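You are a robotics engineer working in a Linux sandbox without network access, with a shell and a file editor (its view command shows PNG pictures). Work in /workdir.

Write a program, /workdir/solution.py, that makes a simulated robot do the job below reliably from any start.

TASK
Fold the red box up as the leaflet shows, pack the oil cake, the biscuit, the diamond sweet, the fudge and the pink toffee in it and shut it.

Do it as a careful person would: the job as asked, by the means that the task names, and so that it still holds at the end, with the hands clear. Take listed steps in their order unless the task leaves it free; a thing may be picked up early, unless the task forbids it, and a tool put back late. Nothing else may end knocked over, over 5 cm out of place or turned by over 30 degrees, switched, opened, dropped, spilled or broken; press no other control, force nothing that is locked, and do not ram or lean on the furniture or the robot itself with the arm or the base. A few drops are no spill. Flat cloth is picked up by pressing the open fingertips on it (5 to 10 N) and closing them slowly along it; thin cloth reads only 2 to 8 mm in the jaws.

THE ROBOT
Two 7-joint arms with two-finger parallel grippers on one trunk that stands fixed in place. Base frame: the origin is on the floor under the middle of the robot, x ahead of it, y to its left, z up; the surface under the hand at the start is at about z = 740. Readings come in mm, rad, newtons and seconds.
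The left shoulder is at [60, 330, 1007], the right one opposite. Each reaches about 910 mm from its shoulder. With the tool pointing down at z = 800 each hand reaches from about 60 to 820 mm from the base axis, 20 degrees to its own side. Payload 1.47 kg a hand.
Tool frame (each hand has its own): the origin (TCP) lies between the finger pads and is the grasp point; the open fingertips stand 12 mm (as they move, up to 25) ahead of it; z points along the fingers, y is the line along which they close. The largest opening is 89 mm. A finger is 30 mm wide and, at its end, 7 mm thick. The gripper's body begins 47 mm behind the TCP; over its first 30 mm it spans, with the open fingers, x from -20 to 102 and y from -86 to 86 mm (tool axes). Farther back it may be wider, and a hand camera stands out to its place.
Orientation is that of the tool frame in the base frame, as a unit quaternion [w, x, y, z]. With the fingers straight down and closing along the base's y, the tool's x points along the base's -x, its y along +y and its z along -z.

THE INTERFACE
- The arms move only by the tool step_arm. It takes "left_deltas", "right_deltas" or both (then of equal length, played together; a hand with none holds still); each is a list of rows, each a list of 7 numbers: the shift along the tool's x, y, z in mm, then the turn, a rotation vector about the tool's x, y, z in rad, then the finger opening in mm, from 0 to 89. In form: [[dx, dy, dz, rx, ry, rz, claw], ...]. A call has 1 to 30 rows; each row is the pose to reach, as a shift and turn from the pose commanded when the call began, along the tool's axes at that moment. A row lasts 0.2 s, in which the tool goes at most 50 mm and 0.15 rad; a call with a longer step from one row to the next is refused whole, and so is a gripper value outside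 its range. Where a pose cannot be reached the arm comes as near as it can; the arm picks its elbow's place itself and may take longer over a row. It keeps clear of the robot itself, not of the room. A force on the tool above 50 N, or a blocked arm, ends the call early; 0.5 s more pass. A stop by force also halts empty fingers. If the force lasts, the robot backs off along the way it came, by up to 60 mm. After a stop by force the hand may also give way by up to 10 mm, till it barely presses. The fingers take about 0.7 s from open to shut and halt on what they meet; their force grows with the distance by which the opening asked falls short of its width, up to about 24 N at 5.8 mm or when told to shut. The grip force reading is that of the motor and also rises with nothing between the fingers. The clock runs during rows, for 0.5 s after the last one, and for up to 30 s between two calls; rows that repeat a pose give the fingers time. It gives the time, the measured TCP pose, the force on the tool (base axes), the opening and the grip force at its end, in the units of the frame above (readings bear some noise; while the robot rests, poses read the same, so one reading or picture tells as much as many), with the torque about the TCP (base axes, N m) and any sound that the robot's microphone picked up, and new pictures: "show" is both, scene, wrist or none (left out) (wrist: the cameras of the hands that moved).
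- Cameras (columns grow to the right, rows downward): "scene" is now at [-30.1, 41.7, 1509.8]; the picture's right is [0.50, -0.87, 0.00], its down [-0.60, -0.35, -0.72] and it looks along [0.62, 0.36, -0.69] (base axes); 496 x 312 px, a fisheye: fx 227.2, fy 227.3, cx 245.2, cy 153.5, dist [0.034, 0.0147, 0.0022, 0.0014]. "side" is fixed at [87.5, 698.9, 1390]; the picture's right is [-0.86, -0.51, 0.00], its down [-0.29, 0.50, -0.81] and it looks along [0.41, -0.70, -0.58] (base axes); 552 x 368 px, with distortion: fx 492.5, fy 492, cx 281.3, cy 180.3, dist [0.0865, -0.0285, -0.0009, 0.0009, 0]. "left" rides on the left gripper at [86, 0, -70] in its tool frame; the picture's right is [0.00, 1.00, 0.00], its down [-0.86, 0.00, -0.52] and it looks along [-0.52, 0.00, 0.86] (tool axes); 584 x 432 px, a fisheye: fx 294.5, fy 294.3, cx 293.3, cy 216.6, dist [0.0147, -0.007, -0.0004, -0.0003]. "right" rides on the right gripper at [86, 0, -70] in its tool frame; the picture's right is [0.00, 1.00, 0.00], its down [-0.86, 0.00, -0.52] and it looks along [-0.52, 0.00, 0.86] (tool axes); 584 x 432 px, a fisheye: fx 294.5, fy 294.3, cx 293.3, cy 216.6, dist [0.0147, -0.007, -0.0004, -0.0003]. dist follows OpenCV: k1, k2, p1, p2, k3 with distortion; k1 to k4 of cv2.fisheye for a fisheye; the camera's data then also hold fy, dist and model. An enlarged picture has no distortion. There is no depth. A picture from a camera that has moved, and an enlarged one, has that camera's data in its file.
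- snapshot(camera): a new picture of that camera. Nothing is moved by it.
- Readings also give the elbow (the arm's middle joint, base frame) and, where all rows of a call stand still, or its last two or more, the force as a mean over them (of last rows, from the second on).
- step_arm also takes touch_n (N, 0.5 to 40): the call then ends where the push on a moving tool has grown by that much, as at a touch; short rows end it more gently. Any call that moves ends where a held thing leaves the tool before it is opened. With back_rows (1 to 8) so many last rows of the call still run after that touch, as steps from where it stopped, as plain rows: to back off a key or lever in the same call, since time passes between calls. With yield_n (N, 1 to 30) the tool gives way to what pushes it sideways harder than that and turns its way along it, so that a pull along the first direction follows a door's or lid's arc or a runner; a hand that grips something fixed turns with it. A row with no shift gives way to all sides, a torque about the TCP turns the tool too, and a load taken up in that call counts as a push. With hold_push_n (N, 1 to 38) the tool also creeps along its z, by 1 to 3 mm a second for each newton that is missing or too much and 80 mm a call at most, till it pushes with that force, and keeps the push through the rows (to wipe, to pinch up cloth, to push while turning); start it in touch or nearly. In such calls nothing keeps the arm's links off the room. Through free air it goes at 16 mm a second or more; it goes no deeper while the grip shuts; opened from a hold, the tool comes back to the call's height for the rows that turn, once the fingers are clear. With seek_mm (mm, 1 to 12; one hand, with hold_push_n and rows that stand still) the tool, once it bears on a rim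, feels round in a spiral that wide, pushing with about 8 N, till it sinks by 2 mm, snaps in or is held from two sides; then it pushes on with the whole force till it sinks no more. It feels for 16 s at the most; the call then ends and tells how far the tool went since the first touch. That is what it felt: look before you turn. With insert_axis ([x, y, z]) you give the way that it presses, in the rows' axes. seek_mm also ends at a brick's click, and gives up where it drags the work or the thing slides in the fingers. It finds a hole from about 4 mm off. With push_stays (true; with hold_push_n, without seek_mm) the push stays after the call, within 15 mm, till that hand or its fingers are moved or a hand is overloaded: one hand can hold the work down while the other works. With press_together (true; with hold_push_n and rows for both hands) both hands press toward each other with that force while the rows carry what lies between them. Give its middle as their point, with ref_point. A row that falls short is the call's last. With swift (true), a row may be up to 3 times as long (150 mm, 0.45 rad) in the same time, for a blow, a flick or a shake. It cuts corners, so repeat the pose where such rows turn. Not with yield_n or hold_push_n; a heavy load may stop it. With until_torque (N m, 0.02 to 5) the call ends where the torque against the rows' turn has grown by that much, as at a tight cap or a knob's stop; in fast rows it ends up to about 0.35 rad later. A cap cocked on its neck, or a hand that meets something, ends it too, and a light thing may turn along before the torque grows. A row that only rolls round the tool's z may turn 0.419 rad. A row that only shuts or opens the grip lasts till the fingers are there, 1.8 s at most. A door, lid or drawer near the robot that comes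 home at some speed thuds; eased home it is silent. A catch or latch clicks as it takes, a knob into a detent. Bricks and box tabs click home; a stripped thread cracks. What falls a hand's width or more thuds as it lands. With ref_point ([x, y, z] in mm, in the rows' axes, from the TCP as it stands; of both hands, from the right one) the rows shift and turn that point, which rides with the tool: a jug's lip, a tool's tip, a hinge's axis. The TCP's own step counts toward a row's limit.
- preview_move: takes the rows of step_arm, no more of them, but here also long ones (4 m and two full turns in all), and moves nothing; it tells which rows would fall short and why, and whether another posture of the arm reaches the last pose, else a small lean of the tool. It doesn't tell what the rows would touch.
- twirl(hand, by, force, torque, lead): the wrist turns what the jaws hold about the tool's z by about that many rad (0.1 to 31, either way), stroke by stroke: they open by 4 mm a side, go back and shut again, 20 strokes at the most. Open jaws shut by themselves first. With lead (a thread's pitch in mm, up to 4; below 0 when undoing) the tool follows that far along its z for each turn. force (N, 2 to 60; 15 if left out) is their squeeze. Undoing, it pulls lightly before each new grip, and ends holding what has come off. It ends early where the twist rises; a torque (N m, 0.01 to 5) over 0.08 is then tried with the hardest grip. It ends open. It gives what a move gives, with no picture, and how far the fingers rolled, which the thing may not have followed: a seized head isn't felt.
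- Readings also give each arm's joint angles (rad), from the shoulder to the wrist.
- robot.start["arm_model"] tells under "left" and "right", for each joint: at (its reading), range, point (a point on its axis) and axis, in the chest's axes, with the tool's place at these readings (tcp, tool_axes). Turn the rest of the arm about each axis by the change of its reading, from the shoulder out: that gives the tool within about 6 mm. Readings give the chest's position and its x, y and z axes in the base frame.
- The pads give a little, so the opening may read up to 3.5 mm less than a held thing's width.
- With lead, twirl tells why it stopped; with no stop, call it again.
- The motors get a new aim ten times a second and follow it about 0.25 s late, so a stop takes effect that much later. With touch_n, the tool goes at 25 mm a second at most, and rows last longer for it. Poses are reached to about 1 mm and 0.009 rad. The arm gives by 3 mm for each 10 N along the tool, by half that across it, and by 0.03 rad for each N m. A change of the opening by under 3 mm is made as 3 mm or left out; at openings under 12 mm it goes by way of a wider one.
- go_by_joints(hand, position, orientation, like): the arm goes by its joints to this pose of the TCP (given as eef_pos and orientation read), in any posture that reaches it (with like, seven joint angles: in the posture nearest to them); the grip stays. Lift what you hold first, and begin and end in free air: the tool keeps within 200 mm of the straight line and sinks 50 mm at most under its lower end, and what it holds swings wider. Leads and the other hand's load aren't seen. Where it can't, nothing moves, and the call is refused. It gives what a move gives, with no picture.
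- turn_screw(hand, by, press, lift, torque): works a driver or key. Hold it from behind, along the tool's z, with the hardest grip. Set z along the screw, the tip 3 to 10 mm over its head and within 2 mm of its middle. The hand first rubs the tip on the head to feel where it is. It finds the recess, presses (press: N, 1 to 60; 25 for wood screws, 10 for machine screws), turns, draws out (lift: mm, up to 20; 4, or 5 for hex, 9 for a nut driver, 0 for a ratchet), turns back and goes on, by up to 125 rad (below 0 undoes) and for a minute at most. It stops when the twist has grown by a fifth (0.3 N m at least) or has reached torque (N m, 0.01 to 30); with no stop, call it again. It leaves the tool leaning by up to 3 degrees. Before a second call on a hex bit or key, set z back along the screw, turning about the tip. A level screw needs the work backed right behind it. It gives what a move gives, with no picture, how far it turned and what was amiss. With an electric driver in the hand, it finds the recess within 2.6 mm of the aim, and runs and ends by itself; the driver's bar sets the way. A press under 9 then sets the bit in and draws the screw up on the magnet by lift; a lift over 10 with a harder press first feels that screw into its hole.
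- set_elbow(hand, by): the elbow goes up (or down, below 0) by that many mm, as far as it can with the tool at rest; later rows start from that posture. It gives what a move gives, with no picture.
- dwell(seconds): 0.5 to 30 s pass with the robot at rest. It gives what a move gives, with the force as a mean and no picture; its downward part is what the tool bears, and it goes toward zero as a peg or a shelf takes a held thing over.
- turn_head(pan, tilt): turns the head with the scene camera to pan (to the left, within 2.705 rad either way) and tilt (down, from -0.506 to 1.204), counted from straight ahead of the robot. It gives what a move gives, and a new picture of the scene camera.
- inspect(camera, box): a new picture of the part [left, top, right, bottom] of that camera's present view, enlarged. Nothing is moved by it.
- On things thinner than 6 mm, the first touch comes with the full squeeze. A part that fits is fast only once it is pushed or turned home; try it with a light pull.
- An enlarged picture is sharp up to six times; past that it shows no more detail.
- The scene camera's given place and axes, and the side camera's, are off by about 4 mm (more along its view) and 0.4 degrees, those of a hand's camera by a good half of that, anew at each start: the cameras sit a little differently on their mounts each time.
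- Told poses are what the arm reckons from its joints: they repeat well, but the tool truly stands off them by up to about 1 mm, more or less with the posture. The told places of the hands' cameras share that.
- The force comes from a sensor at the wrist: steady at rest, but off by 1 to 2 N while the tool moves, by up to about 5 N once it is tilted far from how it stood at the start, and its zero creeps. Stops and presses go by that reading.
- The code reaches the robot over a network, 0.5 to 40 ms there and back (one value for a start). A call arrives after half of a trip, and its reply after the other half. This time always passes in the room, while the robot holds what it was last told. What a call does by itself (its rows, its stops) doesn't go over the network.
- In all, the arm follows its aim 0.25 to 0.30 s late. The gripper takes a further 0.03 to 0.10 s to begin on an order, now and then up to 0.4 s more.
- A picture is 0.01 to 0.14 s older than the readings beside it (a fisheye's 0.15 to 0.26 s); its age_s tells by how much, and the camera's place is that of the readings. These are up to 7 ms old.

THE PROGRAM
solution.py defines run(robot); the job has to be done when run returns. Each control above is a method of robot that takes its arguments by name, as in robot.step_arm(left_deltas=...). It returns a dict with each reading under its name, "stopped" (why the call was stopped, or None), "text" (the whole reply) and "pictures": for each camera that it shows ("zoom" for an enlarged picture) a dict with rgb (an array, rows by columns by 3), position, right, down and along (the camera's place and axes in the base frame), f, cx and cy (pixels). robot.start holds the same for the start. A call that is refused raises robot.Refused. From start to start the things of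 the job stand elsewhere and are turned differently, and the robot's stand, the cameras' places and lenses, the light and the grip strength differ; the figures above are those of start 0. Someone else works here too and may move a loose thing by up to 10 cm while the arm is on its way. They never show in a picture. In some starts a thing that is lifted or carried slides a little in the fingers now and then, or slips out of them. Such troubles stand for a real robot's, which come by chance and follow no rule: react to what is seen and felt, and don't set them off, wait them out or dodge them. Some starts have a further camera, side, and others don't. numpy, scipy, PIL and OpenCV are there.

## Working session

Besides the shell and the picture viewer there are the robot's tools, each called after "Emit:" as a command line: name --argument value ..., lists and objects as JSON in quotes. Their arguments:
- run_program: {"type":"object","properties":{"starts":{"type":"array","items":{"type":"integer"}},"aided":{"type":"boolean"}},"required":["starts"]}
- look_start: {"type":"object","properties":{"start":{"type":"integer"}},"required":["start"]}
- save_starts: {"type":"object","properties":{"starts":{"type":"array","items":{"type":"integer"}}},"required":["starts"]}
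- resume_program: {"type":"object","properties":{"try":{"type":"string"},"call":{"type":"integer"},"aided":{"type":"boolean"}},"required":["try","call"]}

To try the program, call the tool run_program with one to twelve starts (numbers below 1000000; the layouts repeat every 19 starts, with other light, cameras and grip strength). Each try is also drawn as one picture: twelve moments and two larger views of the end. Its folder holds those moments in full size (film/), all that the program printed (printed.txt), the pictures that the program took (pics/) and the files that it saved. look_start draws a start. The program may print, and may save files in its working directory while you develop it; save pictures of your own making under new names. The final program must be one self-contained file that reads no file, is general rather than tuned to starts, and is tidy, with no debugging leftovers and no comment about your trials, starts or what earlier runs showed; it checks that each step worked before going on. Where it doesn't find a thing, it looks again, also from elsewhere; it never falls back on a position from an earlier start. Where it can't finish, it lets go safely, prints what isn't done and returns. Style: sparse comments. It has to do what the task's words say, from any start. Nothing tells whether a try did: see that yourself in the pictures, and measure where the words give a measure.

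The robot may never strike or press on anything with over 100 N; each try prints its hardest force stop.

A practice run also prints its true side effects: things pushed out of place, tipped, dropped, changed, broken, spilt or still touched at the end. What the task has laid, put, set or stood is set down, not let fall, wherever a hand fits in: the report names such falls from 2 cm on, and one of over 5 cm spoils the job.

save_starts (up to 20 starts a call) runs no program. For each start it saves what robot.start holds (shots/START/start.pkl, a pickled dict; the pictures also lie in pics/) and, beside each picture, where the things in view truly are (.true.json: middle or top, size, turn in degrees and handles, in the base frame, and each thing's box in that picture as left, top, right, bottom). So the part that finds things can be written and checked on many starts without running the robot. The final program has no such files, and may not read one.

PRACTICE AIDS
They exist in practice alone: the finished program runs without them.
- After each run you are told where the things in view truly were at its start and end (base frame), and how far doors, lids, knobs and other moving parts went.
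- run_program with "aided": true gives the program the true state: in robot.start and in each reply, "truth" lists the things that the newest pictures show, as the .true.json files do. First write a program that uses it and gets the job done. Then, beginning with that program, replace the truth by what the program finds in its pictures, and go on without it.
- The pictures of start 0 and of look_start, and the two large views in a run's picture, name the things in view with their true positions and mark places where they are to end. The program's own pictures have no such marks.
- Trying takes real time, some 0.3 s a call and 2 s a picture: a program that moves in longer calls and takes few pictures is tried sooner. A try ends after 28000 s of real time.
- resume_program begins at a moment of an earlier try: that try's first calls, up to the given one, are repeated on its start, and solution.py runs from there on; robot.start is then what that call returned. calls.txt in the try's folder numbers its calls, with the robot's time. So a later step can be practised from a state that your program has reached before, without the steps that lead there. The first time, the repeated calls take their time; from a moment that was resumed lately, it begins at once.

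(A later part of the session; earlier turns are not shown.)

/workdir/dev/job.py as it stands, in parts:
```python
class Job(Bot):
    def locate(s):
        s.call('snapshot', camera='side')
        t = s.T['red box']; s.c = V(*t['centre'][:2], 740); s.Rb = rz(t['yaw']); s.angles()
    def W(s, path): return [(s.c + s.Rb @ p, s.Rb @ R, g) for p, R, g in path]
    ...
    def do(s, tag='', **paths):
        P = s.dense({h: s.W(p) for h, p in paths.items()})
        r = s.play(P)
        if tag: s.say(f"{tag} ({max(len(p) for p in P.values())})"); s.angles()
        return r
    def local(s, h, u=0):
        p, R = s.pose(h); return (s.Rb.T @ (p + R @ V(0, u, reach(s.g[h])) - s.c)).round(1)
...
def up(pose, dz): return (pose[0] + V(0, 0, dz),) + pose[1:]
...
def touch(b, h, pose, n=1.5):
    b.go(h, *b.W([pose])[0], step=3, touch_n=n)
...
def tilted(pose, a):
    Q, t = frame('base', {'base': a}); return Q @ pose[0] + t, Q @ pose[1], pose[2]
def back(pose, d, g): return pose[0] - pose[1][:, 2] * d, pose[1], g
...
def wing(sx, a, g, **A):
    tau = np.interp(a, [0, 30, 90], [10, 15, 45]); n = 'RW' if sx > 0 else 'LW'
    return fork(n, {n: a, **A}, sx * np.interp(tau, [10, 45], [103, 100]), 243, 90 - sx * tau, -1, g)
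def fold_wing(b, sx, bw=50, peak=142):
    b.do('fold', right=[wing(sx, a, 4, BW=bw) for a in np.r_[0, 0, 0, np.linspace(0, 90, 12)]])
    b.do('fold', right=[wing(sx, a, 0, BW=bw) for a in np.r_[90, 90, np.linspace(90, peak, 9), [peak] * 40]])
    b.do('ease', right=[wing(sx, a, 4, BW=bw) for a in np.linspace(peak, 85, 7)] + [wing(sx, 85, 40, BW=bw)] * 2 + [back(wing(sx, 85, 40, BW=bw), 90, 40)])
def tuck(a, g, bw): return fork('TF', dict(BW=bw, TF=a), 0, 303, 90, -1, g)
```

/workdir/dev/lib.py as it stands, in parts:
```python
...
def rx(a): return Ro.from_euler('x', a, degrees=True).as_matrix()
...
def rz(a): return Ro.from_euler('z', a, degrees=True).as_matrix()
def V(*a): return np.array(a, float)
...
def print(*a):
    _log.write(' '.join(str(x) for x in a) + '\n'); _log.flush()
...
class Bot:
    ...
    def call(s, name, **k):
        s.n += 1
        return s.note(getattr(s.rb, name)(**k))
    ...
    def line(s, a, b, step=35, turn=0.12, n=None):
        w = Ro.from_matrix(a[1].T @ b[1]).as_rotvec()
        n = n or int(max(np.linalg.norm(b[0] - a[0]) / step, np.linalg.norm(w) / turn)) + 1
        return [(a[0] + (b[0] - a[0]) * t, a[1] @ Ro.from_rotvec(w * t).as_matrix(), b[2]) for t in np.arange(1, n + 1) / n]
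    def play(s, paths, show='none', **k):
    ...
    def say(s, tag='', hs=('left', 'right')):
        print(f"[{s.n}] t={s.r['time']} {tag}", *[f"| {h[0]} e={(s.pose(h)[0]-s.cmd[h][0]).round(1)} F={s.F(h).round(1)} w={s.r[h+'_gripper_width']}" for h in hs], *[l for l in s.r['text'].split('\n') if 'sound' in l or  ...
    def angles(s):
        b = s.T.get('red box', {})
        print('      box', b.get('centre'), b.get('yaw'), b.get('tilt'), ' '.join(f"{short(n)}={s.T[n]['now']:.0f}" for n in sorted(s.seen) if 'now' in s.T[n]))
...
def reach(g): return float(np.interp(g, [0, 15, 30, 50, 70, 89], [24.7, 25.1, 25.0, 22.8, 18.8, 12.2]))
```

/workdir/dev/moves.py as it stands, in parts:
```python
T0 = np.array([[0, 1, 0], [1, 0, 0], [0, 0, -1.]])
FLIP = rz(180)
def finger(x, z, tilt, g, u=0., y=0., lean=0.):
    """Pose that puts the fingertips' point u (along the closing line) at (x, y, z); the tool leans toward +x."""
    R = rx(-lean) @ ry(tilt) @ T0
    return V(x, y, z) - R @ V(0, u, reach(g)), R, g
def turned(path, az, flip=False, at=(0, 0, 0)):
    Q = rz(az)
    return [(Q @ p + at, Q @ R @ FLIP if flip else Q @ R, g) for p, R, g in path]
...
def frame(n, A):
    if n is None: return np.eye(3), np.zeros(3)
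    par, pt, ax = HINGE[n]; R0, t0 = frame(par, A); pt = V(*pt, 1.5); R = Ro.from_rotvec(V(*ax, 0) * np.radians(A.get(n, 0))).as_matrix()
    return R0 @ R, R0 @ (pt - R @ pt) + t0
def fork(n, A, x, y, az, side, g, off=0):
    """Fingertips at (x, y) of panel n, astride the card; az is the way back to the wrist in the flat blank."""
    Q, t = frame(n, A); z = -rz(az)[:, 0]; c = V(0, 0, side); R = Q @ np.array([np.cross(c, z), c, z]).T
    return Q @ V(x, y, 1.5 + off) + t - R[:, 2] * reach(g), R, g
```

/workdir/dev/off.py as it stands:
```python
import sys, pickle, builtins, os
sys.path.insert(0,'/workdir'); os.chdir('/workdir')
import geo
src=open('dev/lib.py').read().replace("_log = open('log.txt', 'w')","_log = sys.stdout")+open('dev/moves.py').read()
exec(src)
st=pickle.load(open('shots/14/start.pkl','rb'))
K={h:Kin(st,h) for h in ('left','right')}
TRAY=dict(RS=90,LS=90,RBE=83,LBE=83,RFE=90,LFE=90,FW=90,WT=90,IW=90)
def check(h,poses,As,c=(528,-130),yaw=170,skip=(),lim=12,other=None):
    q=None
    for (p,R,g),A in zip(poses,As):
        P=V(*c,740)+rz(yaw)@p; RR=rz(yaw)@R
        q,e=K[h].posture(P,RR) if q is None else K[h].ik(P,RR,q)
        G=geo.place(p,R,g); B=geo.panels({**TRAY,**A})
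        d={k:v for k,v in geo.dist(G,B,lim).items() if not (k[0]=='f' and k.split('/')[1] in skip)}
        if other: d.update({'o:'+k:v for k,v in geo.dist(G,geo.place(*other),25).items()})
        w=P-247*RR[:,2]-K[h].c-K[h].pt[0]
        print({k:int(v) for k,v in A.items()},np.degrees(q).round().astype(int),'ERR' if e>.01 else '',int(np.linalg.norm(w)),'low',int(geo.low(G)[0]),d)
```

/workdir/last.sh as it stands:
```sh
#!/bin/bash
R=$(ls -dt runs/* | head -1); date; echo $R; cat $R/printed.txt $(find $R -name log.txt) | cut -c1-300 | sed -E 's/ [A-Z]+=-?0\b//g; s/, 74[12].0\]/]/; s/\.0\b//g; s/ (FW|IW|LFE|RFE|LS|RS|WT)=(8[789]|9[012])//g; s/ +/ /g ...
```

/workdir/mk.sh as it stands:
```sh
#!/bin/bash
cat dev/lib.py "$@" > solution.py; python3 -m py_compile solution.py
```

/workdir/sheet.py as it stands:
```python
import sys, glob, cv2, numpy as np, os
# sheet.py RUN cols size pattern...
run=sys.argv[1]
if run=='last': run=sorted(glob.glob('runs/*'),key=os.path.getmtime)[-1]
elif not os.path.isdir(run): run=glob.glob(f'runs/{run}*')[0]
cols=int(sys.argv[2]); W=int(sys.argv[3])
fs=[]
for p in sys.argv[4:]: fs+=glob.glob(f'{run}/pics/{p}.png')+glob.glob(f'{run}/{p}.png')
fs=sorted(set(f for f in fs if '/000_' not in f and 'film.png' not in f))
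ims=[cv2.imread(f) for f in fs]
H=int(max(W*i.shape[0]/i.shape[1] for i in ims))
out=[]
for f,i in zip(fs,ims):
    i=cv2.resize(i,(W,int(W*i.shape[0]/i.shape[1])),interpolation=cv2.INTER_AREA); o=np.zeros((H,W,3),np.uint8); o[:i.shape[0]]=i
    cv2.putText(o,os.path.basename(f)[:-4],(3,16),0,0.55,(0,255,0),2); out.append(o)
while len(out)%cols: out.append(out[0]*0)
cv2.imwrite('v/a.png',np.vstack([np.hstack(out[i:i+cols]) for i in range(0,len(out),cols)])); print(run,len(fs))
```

View /workdir/v/a.png

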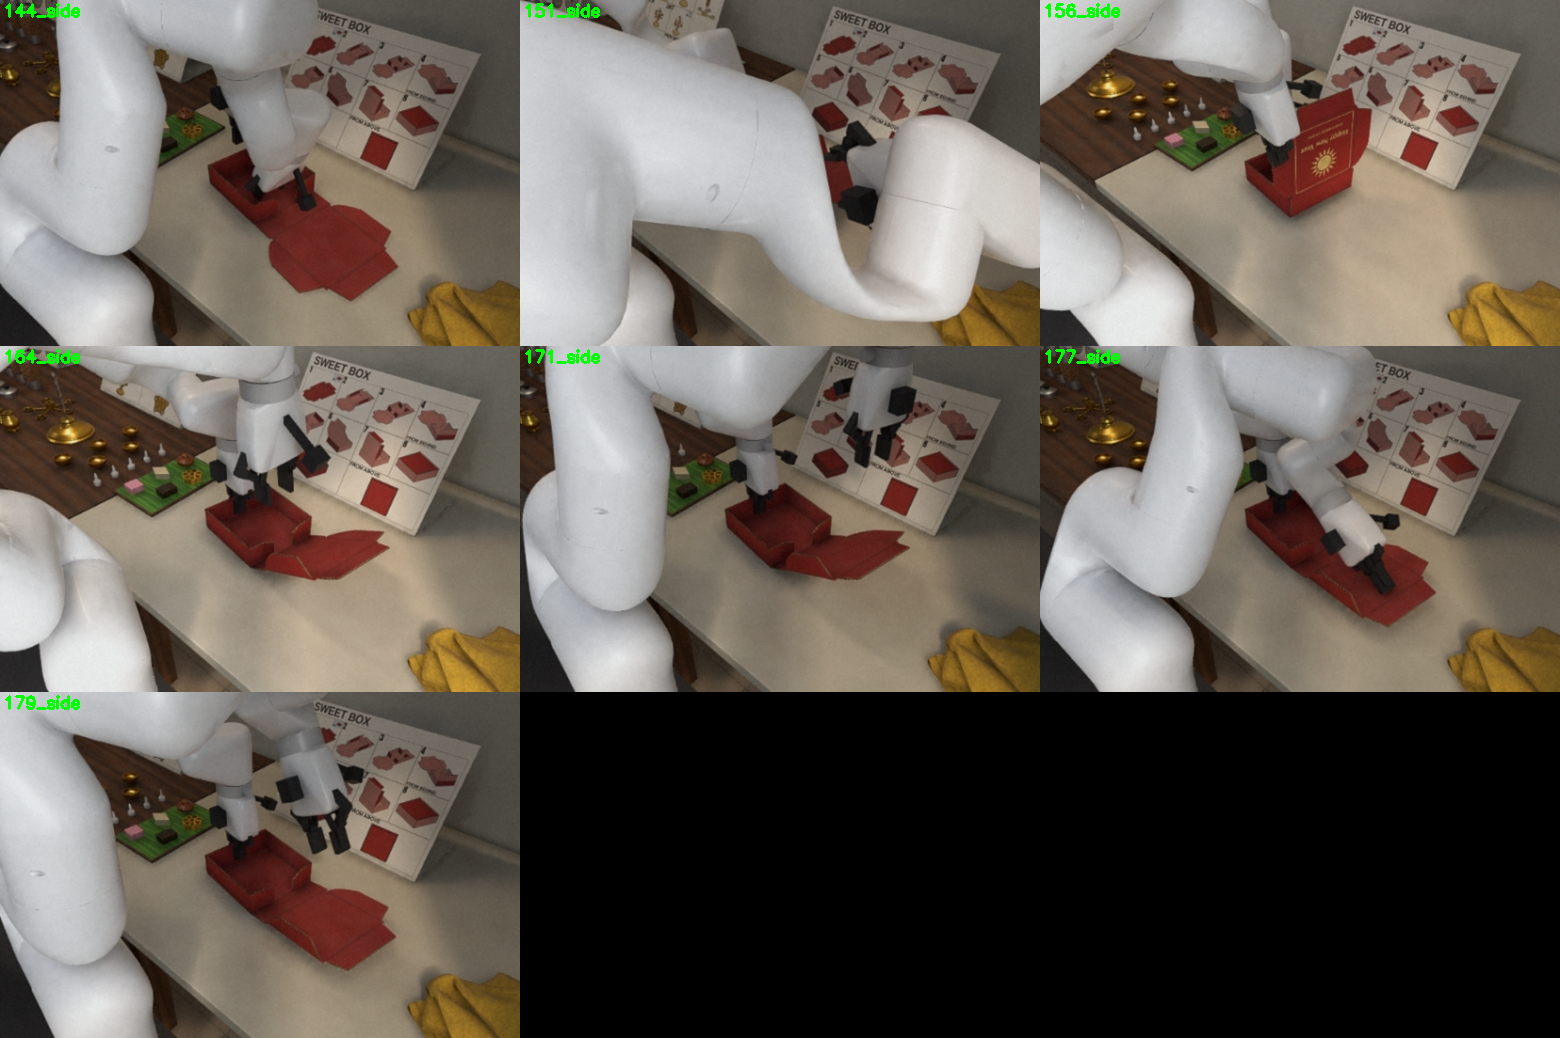

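```bash
cd /workdir && cat > /tmp/a.py <<'E'
exec(open('/workdir/dev/off.py').read())
def wall(z,g,lean): return turned([finger(78,z,0,g,0,-5,-lean)],-90,True)[0]
LH=wall(15,9,35); print(LH)
check('left',[LH],[{}],skip=('FW','IW','WT'))
P=[];As=[]
for bw,tf in ((35,0),(35,40),(35,80),(30,110),(28,130),(25,143),(35,143),(35,90)):
    A=dict(BW=bw,L=0,TF=tf,RW=83,LW=83); P.append(fork('TF',A,0,303,90,-1,3)); As.append(A)
check('right',P,As,skip=('TF',),lim=7,other=LH)
E
python3 /tmp/a.py
```

```text
(array([-19.3 , -78.  ,  35.43]), array([[-0.82, -0.  ,  0.57],
       [-0.  ,  1.  ,  0.  ],
       [-0.57, -0.  , -0.82]]), 9)
{} [ 31  82  10  17   4 112  26] ERR 761 low 6 {'f+/base': 3.4, 'f-/base': 3.5, 'k+/FW': 10.5, 'k-/FW': 3.5, 'body/FW': 8.1, 'k+/WT': 5.2, 'k-/WT': 5.0, 'body/WT': 6.7, 'k+/IW': 3.7, 'k-/IW': 10.3, 'body/IW': 8.2, 'f+/LFE': 3.0, 'f-/LFE': 3.0, 'k+/LFE': 7.0, 'k-/LFE': 7.0, 'body/LFE': 9.4}
{'BW': 35, 'L': 0, 'TF': 0, 'RW': 83, 'LW': 83} [-36  16   2 122  49  78 -51]  474 low 121 {}
{'BW': 35, 'L': 0, 'TF': 40, 'RW': 83, 'LW': 83} [-27  -2  12 132  19  53 -16]  448 low 133 {}
{'BW': 35, 'L': 0, 'TF': 80, 'RW': 83, 'LW': 83} [-15   3  23 127 -29  62  34]  466 low 130 {}
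{'BW': 30, 'L': 0, 'TF': 110, 'RW': 83, 'LW': 83} [ -7  20  28 118 -50  83  56]  490 low 108 {}
{'BW': 28, 'L': 0, 'TF': 130, 'RW': 83, 'LW': 83} [ -3  36  31 110 -61 103  66]  516 low 79 {'f-/L': 6.8, 'o:body/body': 22.0}
{'BW': 25, 'L': 0, 'TF': 143, 'RW': 83, 'LW': 83} [ -1  46  32 105 -66 113  71]  532 low 53 {'f-/L': 2.6, 'k-/L': 6.1, 'o:body/k+': 17.3, 'o:body/body': 1.1}
{'BW': 35, 'L': 0, 'TF': 143, 'RW': 83, 'LW': 83} [  3  52  34  98 -70 126  71]  550 low 67 {'f-/L': 2.6, 'k-/L': 6.1, 'o:body/k+': 5.0, 'o:body/body': 0.8}
{'BW': 35, 'L': 0, 'TF': 90, 'RW': 83, 'LW': 83} [-10   8  23 123 -38  70  44]  477 low 128 {}
```

```bash
cd /workdir && cat > /tmp/a.py <<'E'
exec(open('/workdir/dev/off.py').read())
def wall(z,g,lean,x=10): return turned([finger(78,z,0,g,0,x,lean)],-90,True)[0]
for lean,x in ((30,10),(35,10),(30,25),(40,5)):
  LH=wall(15,9,lean,x); print(LH[0])
  check('left',[LH],[{}],skip=('FW','IW','WT'),lim=6)
  P=[];As=[]
  for bw,tf in ((25,143),(32,143),):
    A=dict(BW=bw,L=0,TF=tf,RW=83,LW=83); P.append(fork('TF',A,0,303,90,-1,3)); As.append(A)
  check('right',P,As,skip=('TF',),lim=2,other=LH)
E
python3 /tmp/a.py
```

```text
[ 22.47 -78.    36.6 ]
{} [ 51  31 -13 117 -53  10  82]  492 low 7 {'f+/base': 4.5, 'f-/base': 4.6, 'k-/FW': 3.5, 'k+/WT': 5.2, 'k-/WT': 5.0, 'k+/IW': 3.7, 'f+/RFE': 3.0, 'f-/RFE': 3.0}
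{'BW': 25, 'L': 0, 'TF': 143, 'RW': 83, 'LW': 83} [ 28  40  -3 107 -52  97  62]  532 low 53 {'o:body/k+': 13.5, 'o:body/body': 0.9}
{'BW': 32, 'L': 0, 'TF': 143, 'RW': 83, 'LW': 83} [ 30  44  -2 102 -54 105  62]  545 low 63 {'o:body/k+': 5.7, 'o:body/body': 0.4, 'o:body/cam': 21.6}
[ 24.3  -78.    35.43]
{} [ 68  35 -31 119 -58   3  93]  476 low 6 {'f+/base': 3.5, 'f-/base': 3.6, 'k-/FW': 3.5, 'k+/WT': 5.2, 'k-/WT': 5.0, 'k+/IW': 3.7, 'f+/RFE': 3.0, 'f-/RFE': 3.0}
{'BW': 25, 'L': 0, 'TF': 143, 'RW': 83, 'LW': 83} [ 28  40  -3 107 -52  97  62]  532 low 53 {'o:body/k+': 21.3, 'o:body/body': 4.3}
{'BW': 32, 'L': 0, 'TF': 143, 'RW': 83, 'LW': 83} [ 30  44  -2 102 -54 105  62]  545 low 63 {'o:body/k+': 12.4, 'o:body/body': 1.4, 'o:body/cam': 21.8}
[ 37.47 -78.    36.6 ]
{} [ 52  30 -13 119 -57  11  86]  480 low 7 {'f+/base': 4.6, 'f-/base': 4.7, 'k-/FW': 3.5, 'k+/WT': 5.2, 'k-/WT': 5.0, 'k+/IW': 3.7, 'f+/RFE': 3.0, 'f-/RFE': 3.0}
{'BW': 25, 'L': 0, 'TF': 143, 'RW': 83, 'LW': 83} [ 28  40  -3 107 -52  97  62]  532 low 53 {'o:body/body': 9.2}
{'BW': 32, 'L': 0, 'TF': 143, 'RW': 83, 'LW': 83} [ 30  44  -2 102 -54 105  62]  545 low 63 {'o:body/k+': 18.1, 'o:body/body': 1.8, 'o:body/cam': 21.6}
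[ 21.03 -78.    34.11]
{} [ 87  45 -42 125  17  -9  34]  467 low 5 {'f+/base': 2.4, 'f-/base': 2.6, 'k-/FW': 3.5, 'body/FW': 2.8, 'k+/WT': 5.2, 'k-/WT': 5.0, 'body/WT': 1.5, 'k+/IW': 3.7, 'body/IW': 2.7, 'f+/RFE': 3.0, 'f-/RFE': 3.0, 'body/RFE': 4.0}
{'BW': 25, 'L': 0, 'TF': 143, 'RW': 83, 'LW': 83} [ 28  40  -3 107 -52  97  62]  532 low 53 {'o:body/body': 7.8}
{'BW': 32, 'L': 0, 'TF': 143, 'RW': 83, 'LW': 83} [ 30  44  -2 102 -54 105  62]  545 low 63 {'o:body/k+': 15.1, 'o:body/body': 2.2, 'o:body/cam': 21.8}
```

```bash
cd /workdir && python3 - <<'E'
s=open('dev/job.py').read()
s+='''def pusher(y, off, **A):
    phi = sum(A.values()); beta = np.interp(phi, [38, 60, 90, 130, 180], [28, 38, 52, 70, 75])
    Q, t = frame('L', A); R = rx(beta - 90) @ D
    return Q @ V(0, y, -off - 7 * abs(np.cos(np.radians(phi - beta)))) + t - R[:, 2] * reach(0), R, 0
def ramp(dz=0, dy=0):
    R = rx(25) @ T0 @ FLIP
    return V(0, -72.5 + dy, 57 + dz) - R @ V(-15, 0, reach(0)), R, 0
'''
open('dev/job.py','w').write(s)
E
cat > /tmp/a.py <<'E'
exec(open('/workdir/dev/off.py').read()); exec(open('/workdir/dev/job.py').read())
LH=ramp(); print(LH)
check('left',[LH],[{}],lim=6)
P=[];As=[]
for bw,l in ((40,0),(45,15),(65,25),(90,40),(90,60),(90,75),(90,90)):
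    A=dict(BW=bw,L=l); P.append(pusher(262,0,**A)); As.append(dict(A,TF=83,RW=83,LW=83))
check('right',P,As,lim=5,other=LH)
check('left',[LH]*4,As[3:],lim=5)
E
python3 /tmp/a.py
cat > dev/e20.py <<'E'
def run(robot):
    b = Job(robot); b.locate(); b.g['left'] = 0; b.c = V(528, -130, 740); b.Rb = rz(170)
    b.c = V(529, -120, 740)
    S = wing(-1, 0, 89, BW=37)
    b.do('take', right=[up(back(S, 100, 89), 30), back(S, 80, 89), S, wing(-1, 0, 4, BW=37), wing(-1, 0, 4, BW=37)]); fold_wing(b, -1, 45); b.locate(); print('calls', b.n)
    S = tuck(0, 89, 35)
    b.do('take', right=[up(back(S, 60, 89), 30), back(S, 60, 89), S, tuck(0, 0, 35), tuck(0, 0, 35)])
    P = [tuck(a, 0, np.interp(a, [0, 60, 145], [35, 32, 6])) for a in np.linspace(0, 145, 15)]
    b.do('tuck', right=P[:10]); b.do('tuck', right=P[10:] + P[-1:] * 40); b.locate()
    b.do('ease', right=[tuck(a, 0, w) for a, w in zip(np.linspace(140, 85, 7), np.linspace(8, 15, 7))] + [tuck(85, 50, 15)] * 2 + [back(tuck(85, 50, 15), 70, 50)]); b.locate(); print('calls', b.n)
    S = pusher(262, 30, base=25, BW=13)
    b.do('away', right=[up(back(S, 70, 0), 40)])
    b.do('tilt', left=[tilted(wall(12, 0), a) for a in np.linspace(0, 25, 7)], right=[back(S, 70, 0)]); b.locate()
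    b.do('under', right=[S, pusher(262, 0, base=25, BW=13)])
    A = np.linspace(25, 0, 6)
    b.do('level', left=[tilted(wall(12, 0), a) for a in A], right=[pusher(262, 0, base=a, BW=45 - a * 32 / 25) for a in A])
    b.do('raise', right=[pusher(262, 0, BW=w, L=l) for w, l in zip(np.linspace(45, 90, 10), np.linspace(0, 35, 10))] + [pusher(262, 0, BW=90, L=35)] * 15); b.locate()
    b.do('off', right=[pusher(262, o, BW=w, L=l) for w, l, o in zip(np.linspace(90, 40, 7), np.linspace(35, 5, 7), np.linspace(0, 15, 7))]); b.locate(); b.call('snapshot', camera='scene'); b.angles()
E
./mk.sh dev/moves.py dev/job.py dev/e20.py
```

```text
(array([  0.  , -96.53,  73.05]), array([[ 0.  , -1.  ,  0.  ],
       [-0.91, -0.  ,  0.42],
       [-0.42, -0.  , -0.91]]), 0)
{} [ 26  32   6 103  32  40  86]  567 low 44 {'f+/FW': 0.8, 'f-/FW': 0.8, 'f+/WT': 0.5, 'f-/WT': 0.5, 'f+/IW': 3.7, 'f-/IW': 3.7}
{'BW': 40, 'L': 0, 'TF': 83, 'RW': 83, 'LW': 83} [-34  19   3 124  55  78 -55]  465 low 97 {'f-/L': 0.3, 'f-/TF': 0.8}
{'BW': 45, 'L': 15, 'TF': 83, 'RW': 83, 'LW': 83} [-30   8   7 129  53  71 -45]  446 low 140 {'f-/L': 0.2, 'f-/TF': 2.7}
{'BW': 65, 'L': 25, 'TF': 83, 'RW': 83, 'LW': 83} [-21  -2  15 131  47  59 -24]  443 low 173 {'f-/L': 0.5}
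{'BW': 90, 'L': 40, 'TF': 83, 'RW': 83, 'LW': 83} [-10   5  26 124  23  45  11]  485 low 152 {'f+/L': 3.6, 'f-/L': 0.8}
{'BW': 90, 'L': 60, 'TF': 83, 'RW': 83, 'LW': 83} [ -7  12  28 123  16  39  19]  494 low 117 {'f+/L': 1.7, 'f-/L': 0.0}
{'BW': 90, 'L': 75, 'TF': 83, 'RW': 83, 'LW': 83} [ -5  17  29 122  10  35  24]  498 low 84 {'f+/L': 0.1, 'f-/L': 0.4, 'o:k-/body': 5.8, 'o:body/body': 6.7}
{'BW': 90, 'L': 90, 'TF': 83, 'RW': 83, 'LW': 83} [ -4  22  29 122   5  31  28]  500 low 53 {'f+/L': 0.5, 'f-/L': 2.0, 'o:f+/f+': 23.6, 'o:f-/f+': 15.6, 'o:f+/f-': 23.6, 'o:f-/f-': 15.6, 'o:k-/k+': 24.6, 'o:k-/k-': 24.6, 'o:k-/body': 13.3, 'o:body/body': 8.4}
{'BW': 90, 'L': 40, 'TF': 83, 'RW': 83, 'LW': 83} [ 26  32   6 103  32  40  86]  567 low 44 {'f+/FW': 0.8, 'f-/FW': 0.8, 'f+/WT': 0.5, 'f-/WT': 0.5, 'f+/IW': 3.7, 'f-/IW': 3.7}
{'BW': 90, 'L': 60, 'TF': 83, 'RW': 83, 'LW': 83} [ 26  32   6 103  32  40  86]  567 low 44 {'f+/FW': 0.8, 'f-/FW': 0.8, 'f+/WT': 0.5, 'f-/WT': 0.5, 'f+/IW': 3.7, 'f-/IW': 3.7}
{'BW': 90, 'L': 75, 'TF': 83, 'RW': 83, 'LW': 83} [ 26  32   6 103  32  40  86]  567 low 44 {'f+/TF': 0.3, 'f-/TF': 0.3, 'f+/FW': 0.8, 'f-/FW': 0.8, 'f+/WT': 0.5, 'f-/WT': 0.5, 'f+/IW': 3.7, 'f-/IW': 3.7}
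{'BW': 90, 'L': 90, 'TF': 83, 'RW': 83, 'LW': 83} [ 26  32   6 103  32  40  86]  567 low 44 {'f+/L': 3.8, 'f-/L': 3.8, 'f+/TF': 4.4, 'f-/TF': 4.4, 'f+/FW': 0.8, 'f-/FW': 0.8, 'f+/WT': 0.5, 'f-/WT': 0.5, 'f+/IW': 3.7, 'f-/IW': 3.7}
```

Emit:
resume_program --try "037_start14" --call 129 --aided true

```text
start 14: the program ran to its end; ended at 334 s after 24 calls; force stops 0; side effects: sweet box front is still touched; sweet box inner is still touched; picture: runs/038_start14/film.png
truly, at the start (base frame, mm): red box middle [522.0, -128.0, 741.0], turned 170.0 degrees; oil cake middle [601.0, 210.0, 762.0], turned 91.0 degrees; red box inside top [522.0, -130.0, 743.0], turned 170.0 degrees; biscuit middle [562.0, 137.0, 756.0], turned 91.0 degrees; diamond sweet middle [519.0, 208.0, 756.0], turned 99.0 degrees; fudge middle [480.0, 135.0, 758.0], turned 175.0 degrees; pink toffee middle [437.0, 206.0, 757.0], turned 84.0 degrees; red box right side middle [417.0, -110.0, 741.0], turned to -0.0 degrees (shut 90.0, open 0.0); red box front wall middle [541.0, -23.0, 741.0], turned to -0.0 degrees (shut 90.0, open 0.0); red box right front ear middle [436.0, -4.0, 741.0], turned to -0.0 degrees (shut 90.0, open 0.0); red box wall top middle [546.0, 5.0, 741.0], turned to -0.0 degrees (shut 90.0, open 0.0); red box back wall middle [503.0, -233.0, 741.0], turned to -0.0 degrees (shut 90.0, open 0.0); red box left side middle [627.0, -147.0, 741.0], turned to -0.0 degrees (shut 90.0, open 0.0); red box inner wall middle [550.0, 33.0, 741.0], turned to 0.0 degrees (shut 90.0, open 0.0); red box right back ear middle [399.0, -214.0, 741.0], turned to 0.0 degrees (shut 90.0, open 0.0); red box left front ear middle [646.0, -41.0, 741.0], turned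 to -0.0 degrees (shut 90.0, open 0.0)
truly, at the end (base frame, mm): red box middle [531.0, -114.0, 742.0], turned 170.0 degrees; oil cake middle [601.0, 210.0, 762.0], turned 91.0 degrees; red box inside top [531.0, -115.0, 743.0], turned 170.0 degrees; biscuit middle [562.0, 137.0, 756.0], turned 91.0 degrees; diamond sweet middle [519.0, 208.0, 756.0], turned 99.0 degrees; fudge middle [480.0, 135.0, 758.0], turned 175.0 degrees; pink toffee middle [437.0, 206.0, 757.0], turned 84.0 degrees; red box inner wall middle [544.0, -40.0, 767.0], turned to 93.5 degrees (shut 90.0, open 0.0); red box front wall middle [545.0, -33.0, 767.0], turned to 89.7 degrees (shut 90.0, open 0.0); red box wall top middle [545.0, -37.0, 792.0], turned to 87.0 degrees (shut 90.0, open 0.0); red box lid flap middle [497.0, -308.0, 910.0], turned to 83.7 degrees (shut 90.0, open 0.0); red box lid middle [502.0, -277.0, 835.0], turned to 11.9 degrees (shut 90.0, open 0.0); red box right side middle [450.0, -99.0, 767.0], turned to 89.2 degrees (shut 90.0, open 0.0); red box left side middle [612.0, -128.0, 767.0], turned to 89.1 degrees (shut 90.0, open 0.0); red box left lid wing middle [583.0, -278.0, 849.0], turned to 82.5 degrees (shut 90.0, open 0.0); red box right lid wing middle [426.0, -250.0, 849.0], turned to 83.2 degrees (shut 90.0, open 0.0)
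truly, parts that move: red box right side turns from 90 (shut) to 0 (open) degrees: -0 at the start, -0 to 90.2 on the way, 89.2 at the end; red box front wall turns from 90 (shut) to 0 (open) degrees: -0 at the start, -0 to 90.5 on the way, 89.7 at the end; red box right front ear turns from 90 (shut) to 0 (open) degrees: -0 at the start, -0 to -0 on the way, -0 at the end; red box wall top turns from 90 (shut) to 0 (open) degrees: -0 at the start, -0 to 87.8 on the way, 87 at the end; red box back wall turns from 90 (shut) to 0 (open) degrees: -0 at the start, -2.4 to 31.7 on the way, 14.2 at the end; red box left side turns from 90 (shut) to 0 (open) degrees: -0 at the start, -0 to 89.9 on the way, 89.1 at the end; red box inner wall turns from 90 (shut) to 0 (open) degrees: 0 at the start, 0 to 93.5 on the way, 93.5 at the end; red box right back ear turns from 90 (shut) to 0 (open) degrees: 0 at the start, 0 to 89.2 on the way, 83.3 at the end
```

```bash
cd /workdir && ./last.sh && python3 sheet.py last 3 500 '*side'
```

```text
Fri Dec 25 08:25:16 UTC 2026
runs/038_start14
 box [529, -120] 170 0 BW=32 IW=93 LBE=84 RBE=85 RLW=83
[2] t=273.1 take (18) | l e=[0. 0. 0.1] F=[ 0.3 0.7 -0.7] w=9.2 | r e=[-0. 0.1 0.1] F=[-0.1 -0.1 0.1] w=4.8
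 box [529, -120, 743] 170 0 IW=93 RBE=85
[3] t=278.9 fold (26) | l e=[-0.1 -1.4 -0.3] F=[ 0.1 -2. -1.7] w=9.5 | r e=[0.5 1.3 0.3] F=[0.2 2.1 2. ] w=3.1
 box [529, -121] 170 0 IW=93 LBE=85 LLW=90 L=13
[5] t=290.5 fold (51) | l e=[-0.2 1.3 -0.8] F=[-0.5 4.1 0.3] w=9.5 | r e=[-0.7 -5.8 -4.1] F=[ 1.2 -4. 5.6] w=3.1
 box [529, -119] 170 1 IW=93 LLW=140 L=10 LF=-10 RLW=83
[6] t=294.9 ease (17) | l e=[ 0.2 -0.7 -0.5] F=[ 0.6 0.9 -0.9] w=9.5 | r e=[ 0.1 -0.6 -0.5] F=[-0.2 -0.3 -0.5] w=40.1
 box [529, -121] 170 0 IW=93 LBE=84 LLW=83 LF=-1 RBE=85
 box [529, -121] 170 0 IW=93 LBE=84 LLW=83 LF=-1 RBE=85
calls 7
[8] t=299.1 take (18) | l e=[ 0.3 -0.9 -0.1] F=[ 1. 0.4 -0.4] w=9.2 | r e=[-0.2 0.2 -0.2] F=[-0.3 0.3 0.2] w=3.1
 box [529, -121, 743] 170 0 IW=93 LLW=83 RLW=83
[9] t=303.7 tuck (16) | l e=[-0.1 -1. -0.5] F=[ 0.4 0.1 -1. ] w=9.5 | r e=[-1. -0. -0.2] F=[0. 0.6 0.4] w=2.7
 box [528, -121] 170 0 IW=93 LLW=83 LF=92 RLW=83
[11] t=313.9 tuck (45) | l e=[ 0. -0.7 -0.5] F=[-0.3 0.4 -0.8] w=9.5 | r e=[-0.6 0.5 -0.6] F=[0.4 0.3 0.6] w=3.1
 box [528, -121] 170 0 IW=94 LLW=83 L=-1 LF=145 RLW=83
 box [528, -121] 170 0 IW=94 LLW=83 L=-1 LF=145 RLW=83
[13] t=316.9 ease (11) | l e=[ 0. -0.4 -0.2] F=[ 0.4 0.8 -0.7] w=9.5 | r e=[-1.2 0.3 0. ] F=[-0.3 -0.3 0.2] w=50
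 box [529, -120] 170 0 IW=94 LLW=83 L=-1 LF=86 RLW=83
 box [529, -120] 170 0 IW=94 LLW=83 L=-1 LF=86 RLW=83
calls 14
[15] t=319.3 away (9) | l e=[ 0.1 -0.4 -0.1] F=[ 0.5 0.7 -0.7] w=9.2 | r e=[-0.7 -0.8 -0.1] F=[ 0. -0.3 0.1] w=0
 box [529, -120] 170 0 BW=14 IW=94 LBE=82 LF=86 RBE=83
[16] t=321.4 tilt (7) | l e=[ 0.1 -0.5 0.1] F=[ 0.4 0.8 -1. ] w=9.2 | r e=[-1.2 -0.1 -0.6] F=[ 0. -0.1 0.4] w=0
 box [531, -113, 777] 170 25 IW=94 LBE=82 L=-1 LF=86 RBE=83
 box [531, -113, 777] 170 25 IW=94 LBE=82 L=-1 LF=86 RBE=83
[18] t=323.4 under (3) | l e=[-0. -0.4 -0.1] F=[ 0.3 0.8 -0.8] w=9.2 | r e=[-0.2 -1.4 -0.3] F=[-0.1 -0.2 0.2] w=0
 box [530, -113, 777] 170 25 IW=94 LLW=82 L=-1 LF=86 RLW=83
[19] t=326 level (6) | l e=[-0.1 -0.1 -0.3] F=[ 0.5 1.2 -0.5] w=9.2 | r e=[-0.3 0. -0.4] F=[-0.1 -0.5 0.1] w=0
 box [531, -114] 170 0 IW=94 LLW=82 L=4 LF=86 RLW=83
[20] t=331.6 raise (25) | l e=[ 2.4 5.6 -0.2] F=[ 1.8 8.4 -0.1] w=9.5 | r e=[ 1.6 -4.1 2.9] F=[-1.2 -8.8 4.9] w=0
 box [534, -108] 170 0 IW=94 LLW=82 L=29 LF=82 RLW=83
 box [534, -108] 170 0 IW=94 LLW=82 L=29 LF=82 RLW=83
[22] t=333.7 off (7) | l e=[ 0.1 -0.3 -0.4] F=[ 0.4 0.8 -0.1] w=9.2 | r e=[ 0.2 -0.3 -0.2] F=[ 0. -0.3 0.3] w=0
 box [531, -114] 170 0 IW=94 LLW=82 L=12 LF=84 RLW=83
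 box [531, -114] 170 0 IW=94 LLW=82 L=12 LF=84 RLW=83
 box [531, -114] 170 0 IW=94 LLW=82 L=12 LF=84 RLW=83
runs/038_start14 8
```

View /workdir/v/a.png

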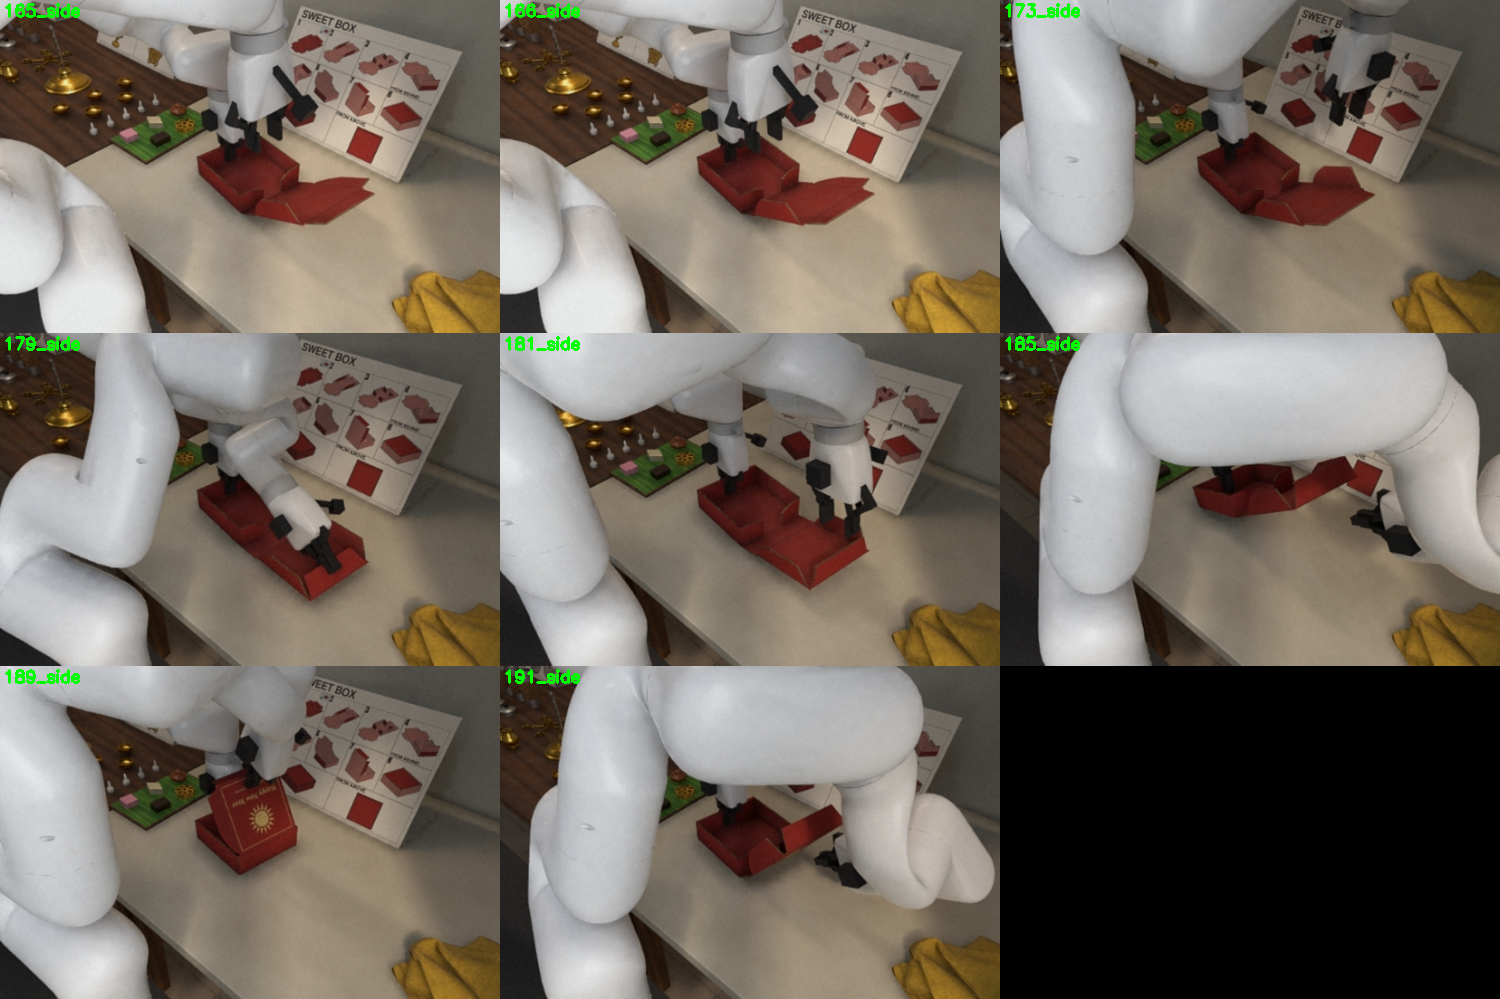

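```bash
cd /workdir && cat > dev/e21.py <<'E'
def run(robot):
    b = Job(robot); b.locate(); b.g['left'] = b.g['right'] = 0; c0 = b.c.copy()
    def see(): b.call('snapshot', camera='side'); b.angles()
    p, R = b.cmd['left']; p = b.Rb.T @ (p - b.c); R = b.Rb.T @ R
    b.do('let go', left=[(p, R, 40)] * 2 + [(p + V(0, 0, 80), R, 40), ramp(40, -20), ramp(8)]); b.locate()
    touch(b, 'left', ramp(-8), 2); print(b.local('left'))
    b.do('ramp', left=[ramp(-5)] * 2)
    P = lambda w, l, o=0: pusher(262, o, BW=w, L=l)
    b.do('push', right=[P(w, l) for w, l in zip(np.linspace(45, 90, 10), np.linspace(10, 35, 10))]); see()
    for A in ((42, 50, 57), (62, 66, 70), (73, 76, 79), (82, 85, 87), (90, 90), (92, 92), (94, 94)):
        b.do(f'push {A[-1]}', right=[P(90, l) for l in A]); 
        if A[-1] in (70, 79, 90): see()
    b.do('off', right=[P(90, 90, 10), P(90, 90, 40)]); see()
    b.do('off', left=[ramp(20, -20), ramp(100, -80)], right=[P(90, 90, 160)]); see(); b.call('dwell', seconds=10); see()
    b.call('snapshot', camera='scene'); b.angles(); b.call('snapshot', camera='right'); b.angles()
E
./mk.sh dev/moves.py dev/job.py dev/e21.py
```

```text
(no output)
```

Emit:
resume_program --try "038_start14" --call 153 --aided true

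```text
start 14: the program ran to its end; ended at 366 s after 25 calls; force stops 3, the hardest at 60 N; side effects: none; picture: runs/039_start14/film.png
truly, at the start (base frame, mm): red box middle [522.0, -128.0, 741.0], turned 170.0 degrees; oil cake middle [601.0, 210.0, 762.0], turned 91.0 degrees; red box inside top [522.0, -130.0, 743.0], turned 170.0 degrees; biscuit middle [562.0, 137.0, 756.0], turned 91.0 degrees; diamond sweet middle [519.0, 208.0, 756.0], turned 99.0 degrees; fudge middle [480.0, 135.0, 758.0], turned 175.0 degrees; pink toffee middle [437.0, 206.0, 757.0], turned 84.0 degrees; red box right side middle [417.0, -110.0, 741.0], turned to -0.0 degrees (shut 90.0, open 0.0); red box front wall middle [541.0, -23.0, 741.0], turned to -0.0 degrees (shut 90.0, open 0.0); red box right front ear middle [436.0, -4.0, 741.0], turned to -0.0 degrees (shut 90.0, open 0.0); red box wall top middle [546.0, 5.0, 741.0], turned to -0.0 degrees (shut 90.0, open 0.0); red box back wall middle [503.0, -233.0, 741.0], turned to -0.0 degrees (shut 90.0, open 0.0); red box left side middle [627.0, -147.0, 741.0], turned to -0.0 degrees (shut 90.0, open 0.0); red box inner wall middle [550.0, 33.0, 741.0], turned to 0.0 degrees (shut 90.0, open 0.0); red box right back ear middle [399.0, -214.0, 741.0], turned to 0.0 degrees (shut 90.0, open 0.0); red box left front ear middle [646.0, -41.0, 741.0], turned to -0.0 degrees (shut 90.0, open 0.0)
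truly, at the end (base frame, mm): red box middle [534.0, -106.0, 742.0], turned 170.0 degrees; oil cake middle [601.0, 210.0, 762.0], turned 91.0 degrees; red box inside top [533.0, -107.0, 743.0], turned 170.0 degrees; biscuit middle [562.0, 137.0, 756.0], turned 91.0 degrees; diamond sweet middle [519.0, 208.0, 756.0], turned 99.0 degrees; fudge middle [480.0, 135.0, 758.0], turned 175.0 degrees; pink toffee middle [437.0, 206.0, 757.0], turned 84.0 degrees; red box lid flap middle [515.0, -212.0, 933.0], turned to 86.0 degrees (shut 90.0, open 0.0); red box wall top middle [547.0, -28.0, 791.0], turned to 94.9 degrees (shut 90.0, open 0.0); red box front wall middle [548.0, -25.0, 767.0], turned to 89.5 degrees (shut 90.0, open 0.0); red box inner wall middle [546.0, -32.0, 766.0], turned to 84.4 degrees (shut 90.0, open 0.0); red box left front ear middle [599.0, -37.0, 767.0], turned to 89.6 degrees (shut 90.0, open 0.0); red box right lid wing middle [438.0, -194.0, 858.0], turned to 83.4 degrees (shut 90.0, open 0.0); red box left lid wing middle [594.0, -221.0, 858.0], turned to 82.7 degrees (shut 90.0, open 0.0); red box lid middle [513.0, -226.0, 854.0], turned to 40.0 degrees (shut 90.0, open 0.0); leaf-lined board middle [520.0, 172.0, 744.0], turned 91.0 degrees
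truly, parts that move: red box right side turns from 90 (shut) to 0 (open) degrees: -0 at the start, -0 to 89.6 on the way, 89.2 at the end; red box front wall turns from 90 (shut) to 0 (open) degrees: -0 at the start, -0 to 89.9 on the way, 89.5 at the end; red box right front ear turns from 90 (shut) to 0 (open) degrees: -0 at the start, -0 to 89.6 on the way, 89.6 at the end; red box wall top turns from 90 (shut) to 0 (open) degrees: -0 at the start, -0 to 95 on the way, 94.9 at the end; red box back wall turns from 90 (shut) to 0 (open) degrees: -0 at the start, -0 to -0 on the way, -0 at the end; red box left side turns from 90 (shut) to 0 (open) degrees: -0 at the start, -0 to 89.1 on the way, 89.1 at the end; red box inner wall turns from 90 (shut) to 0 (open) degrees: 0 at the start, 0 to 93.5 on the way, 84.4 at the end; red box right back ear turns from 90 (shut) to 0 (open) degrees: 0 at the start, 0 to 84.7 on the way, 83.3 at the end
```

```bash
cd /workdir && ./last.sh && python3 sheet.py last 3 500 '*side' '*right'
```

```text
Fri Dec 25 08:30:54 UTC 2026
runs/039_start14
 box [531, -114] 170 0 IW=94 L=12 LF=84
[2] t=338.3 let go (17) | l e=[ 0.1 -0.4 -0. ] F=[ 0.5 0.8 -0.3] w=0 | r e=[-0.4 0.8 0.4] F=[ 0. -0.2 0.3] w=0
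 box [531, -113] 170 0 IW=93 LLW=82 L=12 LF=84 RLW=83 WT=86
 box [531, -113] 170 0 IW=93 LLW=82 L=12 LF=84 RLW=83 WT=86
[ 0.3 -84.7 50.2]
[5] t=341 ramp (2) | l e=[ 0.5 -0.7 4.1] F=[-1.3 1.1 5.4] w=0 | r e=[-0.4 1.1 0.5] F=[ 0. -0.2 0.2] w=0
 box [531, -114] 170 0 IW=93 LLW=82 L=12 LF=84 RLW=83 WT=86
[6] t=343.7 push (10) | l e=[1.2 0.6 3.8] F=[-0.8 2. 5. ] w=0 | r e=[0.1 1. 0.3] F=[ 0.1 -1.2 0.7] w=0
 box [531, -114, 743] 170 1 IW=93 LLW=82 L=34 LF=84 RLW=83 WT=86
 box [531, -114, 743] 170 1 IW=93 LLW=82 L=34 LF=84 RLW=83 WT=86
[8] t=344.9 push 57 (3) | l e=[1.3 0.3 3.8] F=[-0.6 1.7 4.8] w=0 | r e=[-0.3 1.4 0.4] F=[-0.2 -1.2 0.8] w=0
 box [531, -114] 170 1 IW=93 LLW=87 L=56 LF=84 RLW=87 WT=86
[9] t=346.1 push 70 (3) | l e=[1.6 0.7 3.4] F=[-0.3 1.9 5. ] w=0 | r e=[-0.4 0.8 0.6] F=[-0.1 -1.8 2. ] w=0
 box [531, -114] 170 0 IW=93 LLW=87 L=69 LF=89 RLW=87 WT=86
 box [531, -114] 170 0 IW=93 LLW=87 L=69 LF=89 RLW=87 WT=86
[11] t=347.4 push 79 (3) | l e=[2.6 1.8 3.2] F=[1.8 2.3 3.9] w=0 | r e=[0.8 0.3 9.5] F=[-6.8 -5.9 15.6] w=0
 box [533, -113] 170 0 IW=93 LLW=87 L=74 LF=96 RLW=88 WT=86
 box [533, -113] 170 0 IW=93 LLW=87 L=74 LF=96 RLW=88 WT=86
[13] t=348.6 push 87 (3) | l e=[3.7 3.5 3.2] F=[3.5 3.2 2.9] w=0 | r e=[ 3.1 -0.3 25.7] F=[-15.7 -13.4 43.1] w=0
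 box [536, -111] 170 0 LLW=88 L=74 LF=96 RLW=88 WT=93
 stopped in row 2 (right hand): the force on the tool passed its limit at 57 N (the readings are from after the stop); the commanded pose is now the measured one
[14] t=349.4 push 90 (2) | l e=[4.9 4.2 3.2] F=[-0.3 1.7 1.4] w=0 | r e=[0. 0. 0.] F=[-1.8 -2.4 3.8] w=0
 box [537, -111] 170 0 IW=86 LLW=88 L=74 LF=96 RLW=88 WT=94
 box [537, -110] 170 0 IW=86 LLW=88 L=74 LF=96 RLW=88 WT=94
 stopped in row 2 (right hand): the force on the tool passed its limit at 60 N (the readings are from after the stop); the commanded pose is now the measured one
[16] t=350.5 push 92 (2) | l e=[7.1 6.6 3.5] F=[0.4 1. 0.4] w=0 | r e=[0. 0. 0.] F=[-1.4 -1.3 3.2] w=0
 box [541, -108] 171 0 IW=85 LLW=88 L=74 LF=96 RLW=88 WT=94
 stopped in row 2 (right hand): the force on the tool passed its limit at 52 N (the readings are from after the stop); the commanded pose is now the measured one
[17] t=351.5 push 94 (2) | l e=[8.4 8.3 3.6] F=[ 0.7 1.6 -0.6] w=0 | r e=[0. 0. 0.] F=[-1.4 -1.6 3.3] w=0
 box [544, -106] 171 0 IW=84 LLW=88 L=75 LF=95 RLW=88 WT=95
[18] t=352.4 off (2) | l e=[8.4 8. 3.1] F=[0.1 0.5 0.2] w=0 | r e=[ 0.6 0.2 -1.8] F=[-0.1 -0.4 0.1] w=0
 box [534, -106] 170 0 IW=84 LLW=88 L=77 LF=90 RLW=88 WT=95
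 box [534, -106] 170 0 IW=84 LLW=88 L=76 LF=89 RLW=88 WT=95
[20] t=355.1 off (6) | l e=[7.1 7.7 3.2] F=[ 0.2 0.7 -0.5] w=0 | r e=[-0.3 0. -1.2] F=[-0.2 -0.3 0.2] w=0
 box [534, -106] 170 0 IW=84 LLW=83 L=40 LF=86 RLW=83 WT=95
 box [534, -106] 170 0 IW=84 LLW=83 L=40 LF=86 RLW=83 WT=95
 box [534, -106] 170 0 IW=84 LLW=83 L=40 LF=86 RLW=83 WT=95
 box [534, -106] 170 0 IW=84 LLW=83 L=40 LF=86 RLW=83 WT=95
 box [534, -106] 170 0 IW=84 LLW=83 L=40 LF=86 RLW=83 WT=95
runs/039_start14 10
```

```bash
cd /workdir && cat > dev/e21.py <<'E'
def run(robot):
    b = Job(robot); b.locate(); b.g['left'] = b.g['right'] = 0; c0 = b.c.copy()
    def see(): b.call('snapshot', camera='side'); b.angles()
    b.do(left=[ramp(8, 7)])
    touch(b, 'left', ramp(-8, 7), 2); print(b.local('left')); dz = b.local('left')[2] - 50.7 - 4; 
    b.do('ramp', left=[ramp(dz, 7)] * 2)
    P = lambda w, l, o=0: pusher(262, o, BW=w, L=l)
    b.do('push', right=[P(w, l) for w, l in zip(np.linspace(45, 90, 10), np.linspace(10, 35, 10))] + [P(90, l) for l in (42, 50, 57, 62, 66, 70)])
    def down(l):
        r = b.play({'right': b.line(b.cmd['right'], b.W([P(90, l)])[0], 5)}, touch_n=10); b.say(f'down {l}'); b.angles(); print(b.local('right'))
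    down(80); see()
    b.do('ramp out', left=[ramp(dz + 6, 5), ramp(dz + 4, -6), ramp(dz - 3, -6)])
    down(86); down(93); see(); down(96)
    b.do('off', right=[P(90, 90, 10), P(90, 90, 40)]); see()
    b.do('off', left=[ramp(20, -20), ramp(100, -80)], right=[P(90, 90, 160)]); see(); b.call('dwell', seconds=10); see()
    b.call('snapshot', camera='scene'); b.angles(); b.call('snapshot', camera='right'); b.angles()
E
./mk.sh dev/moves.py dev/job.py dev/e21.py
```

```text
(no output)
```

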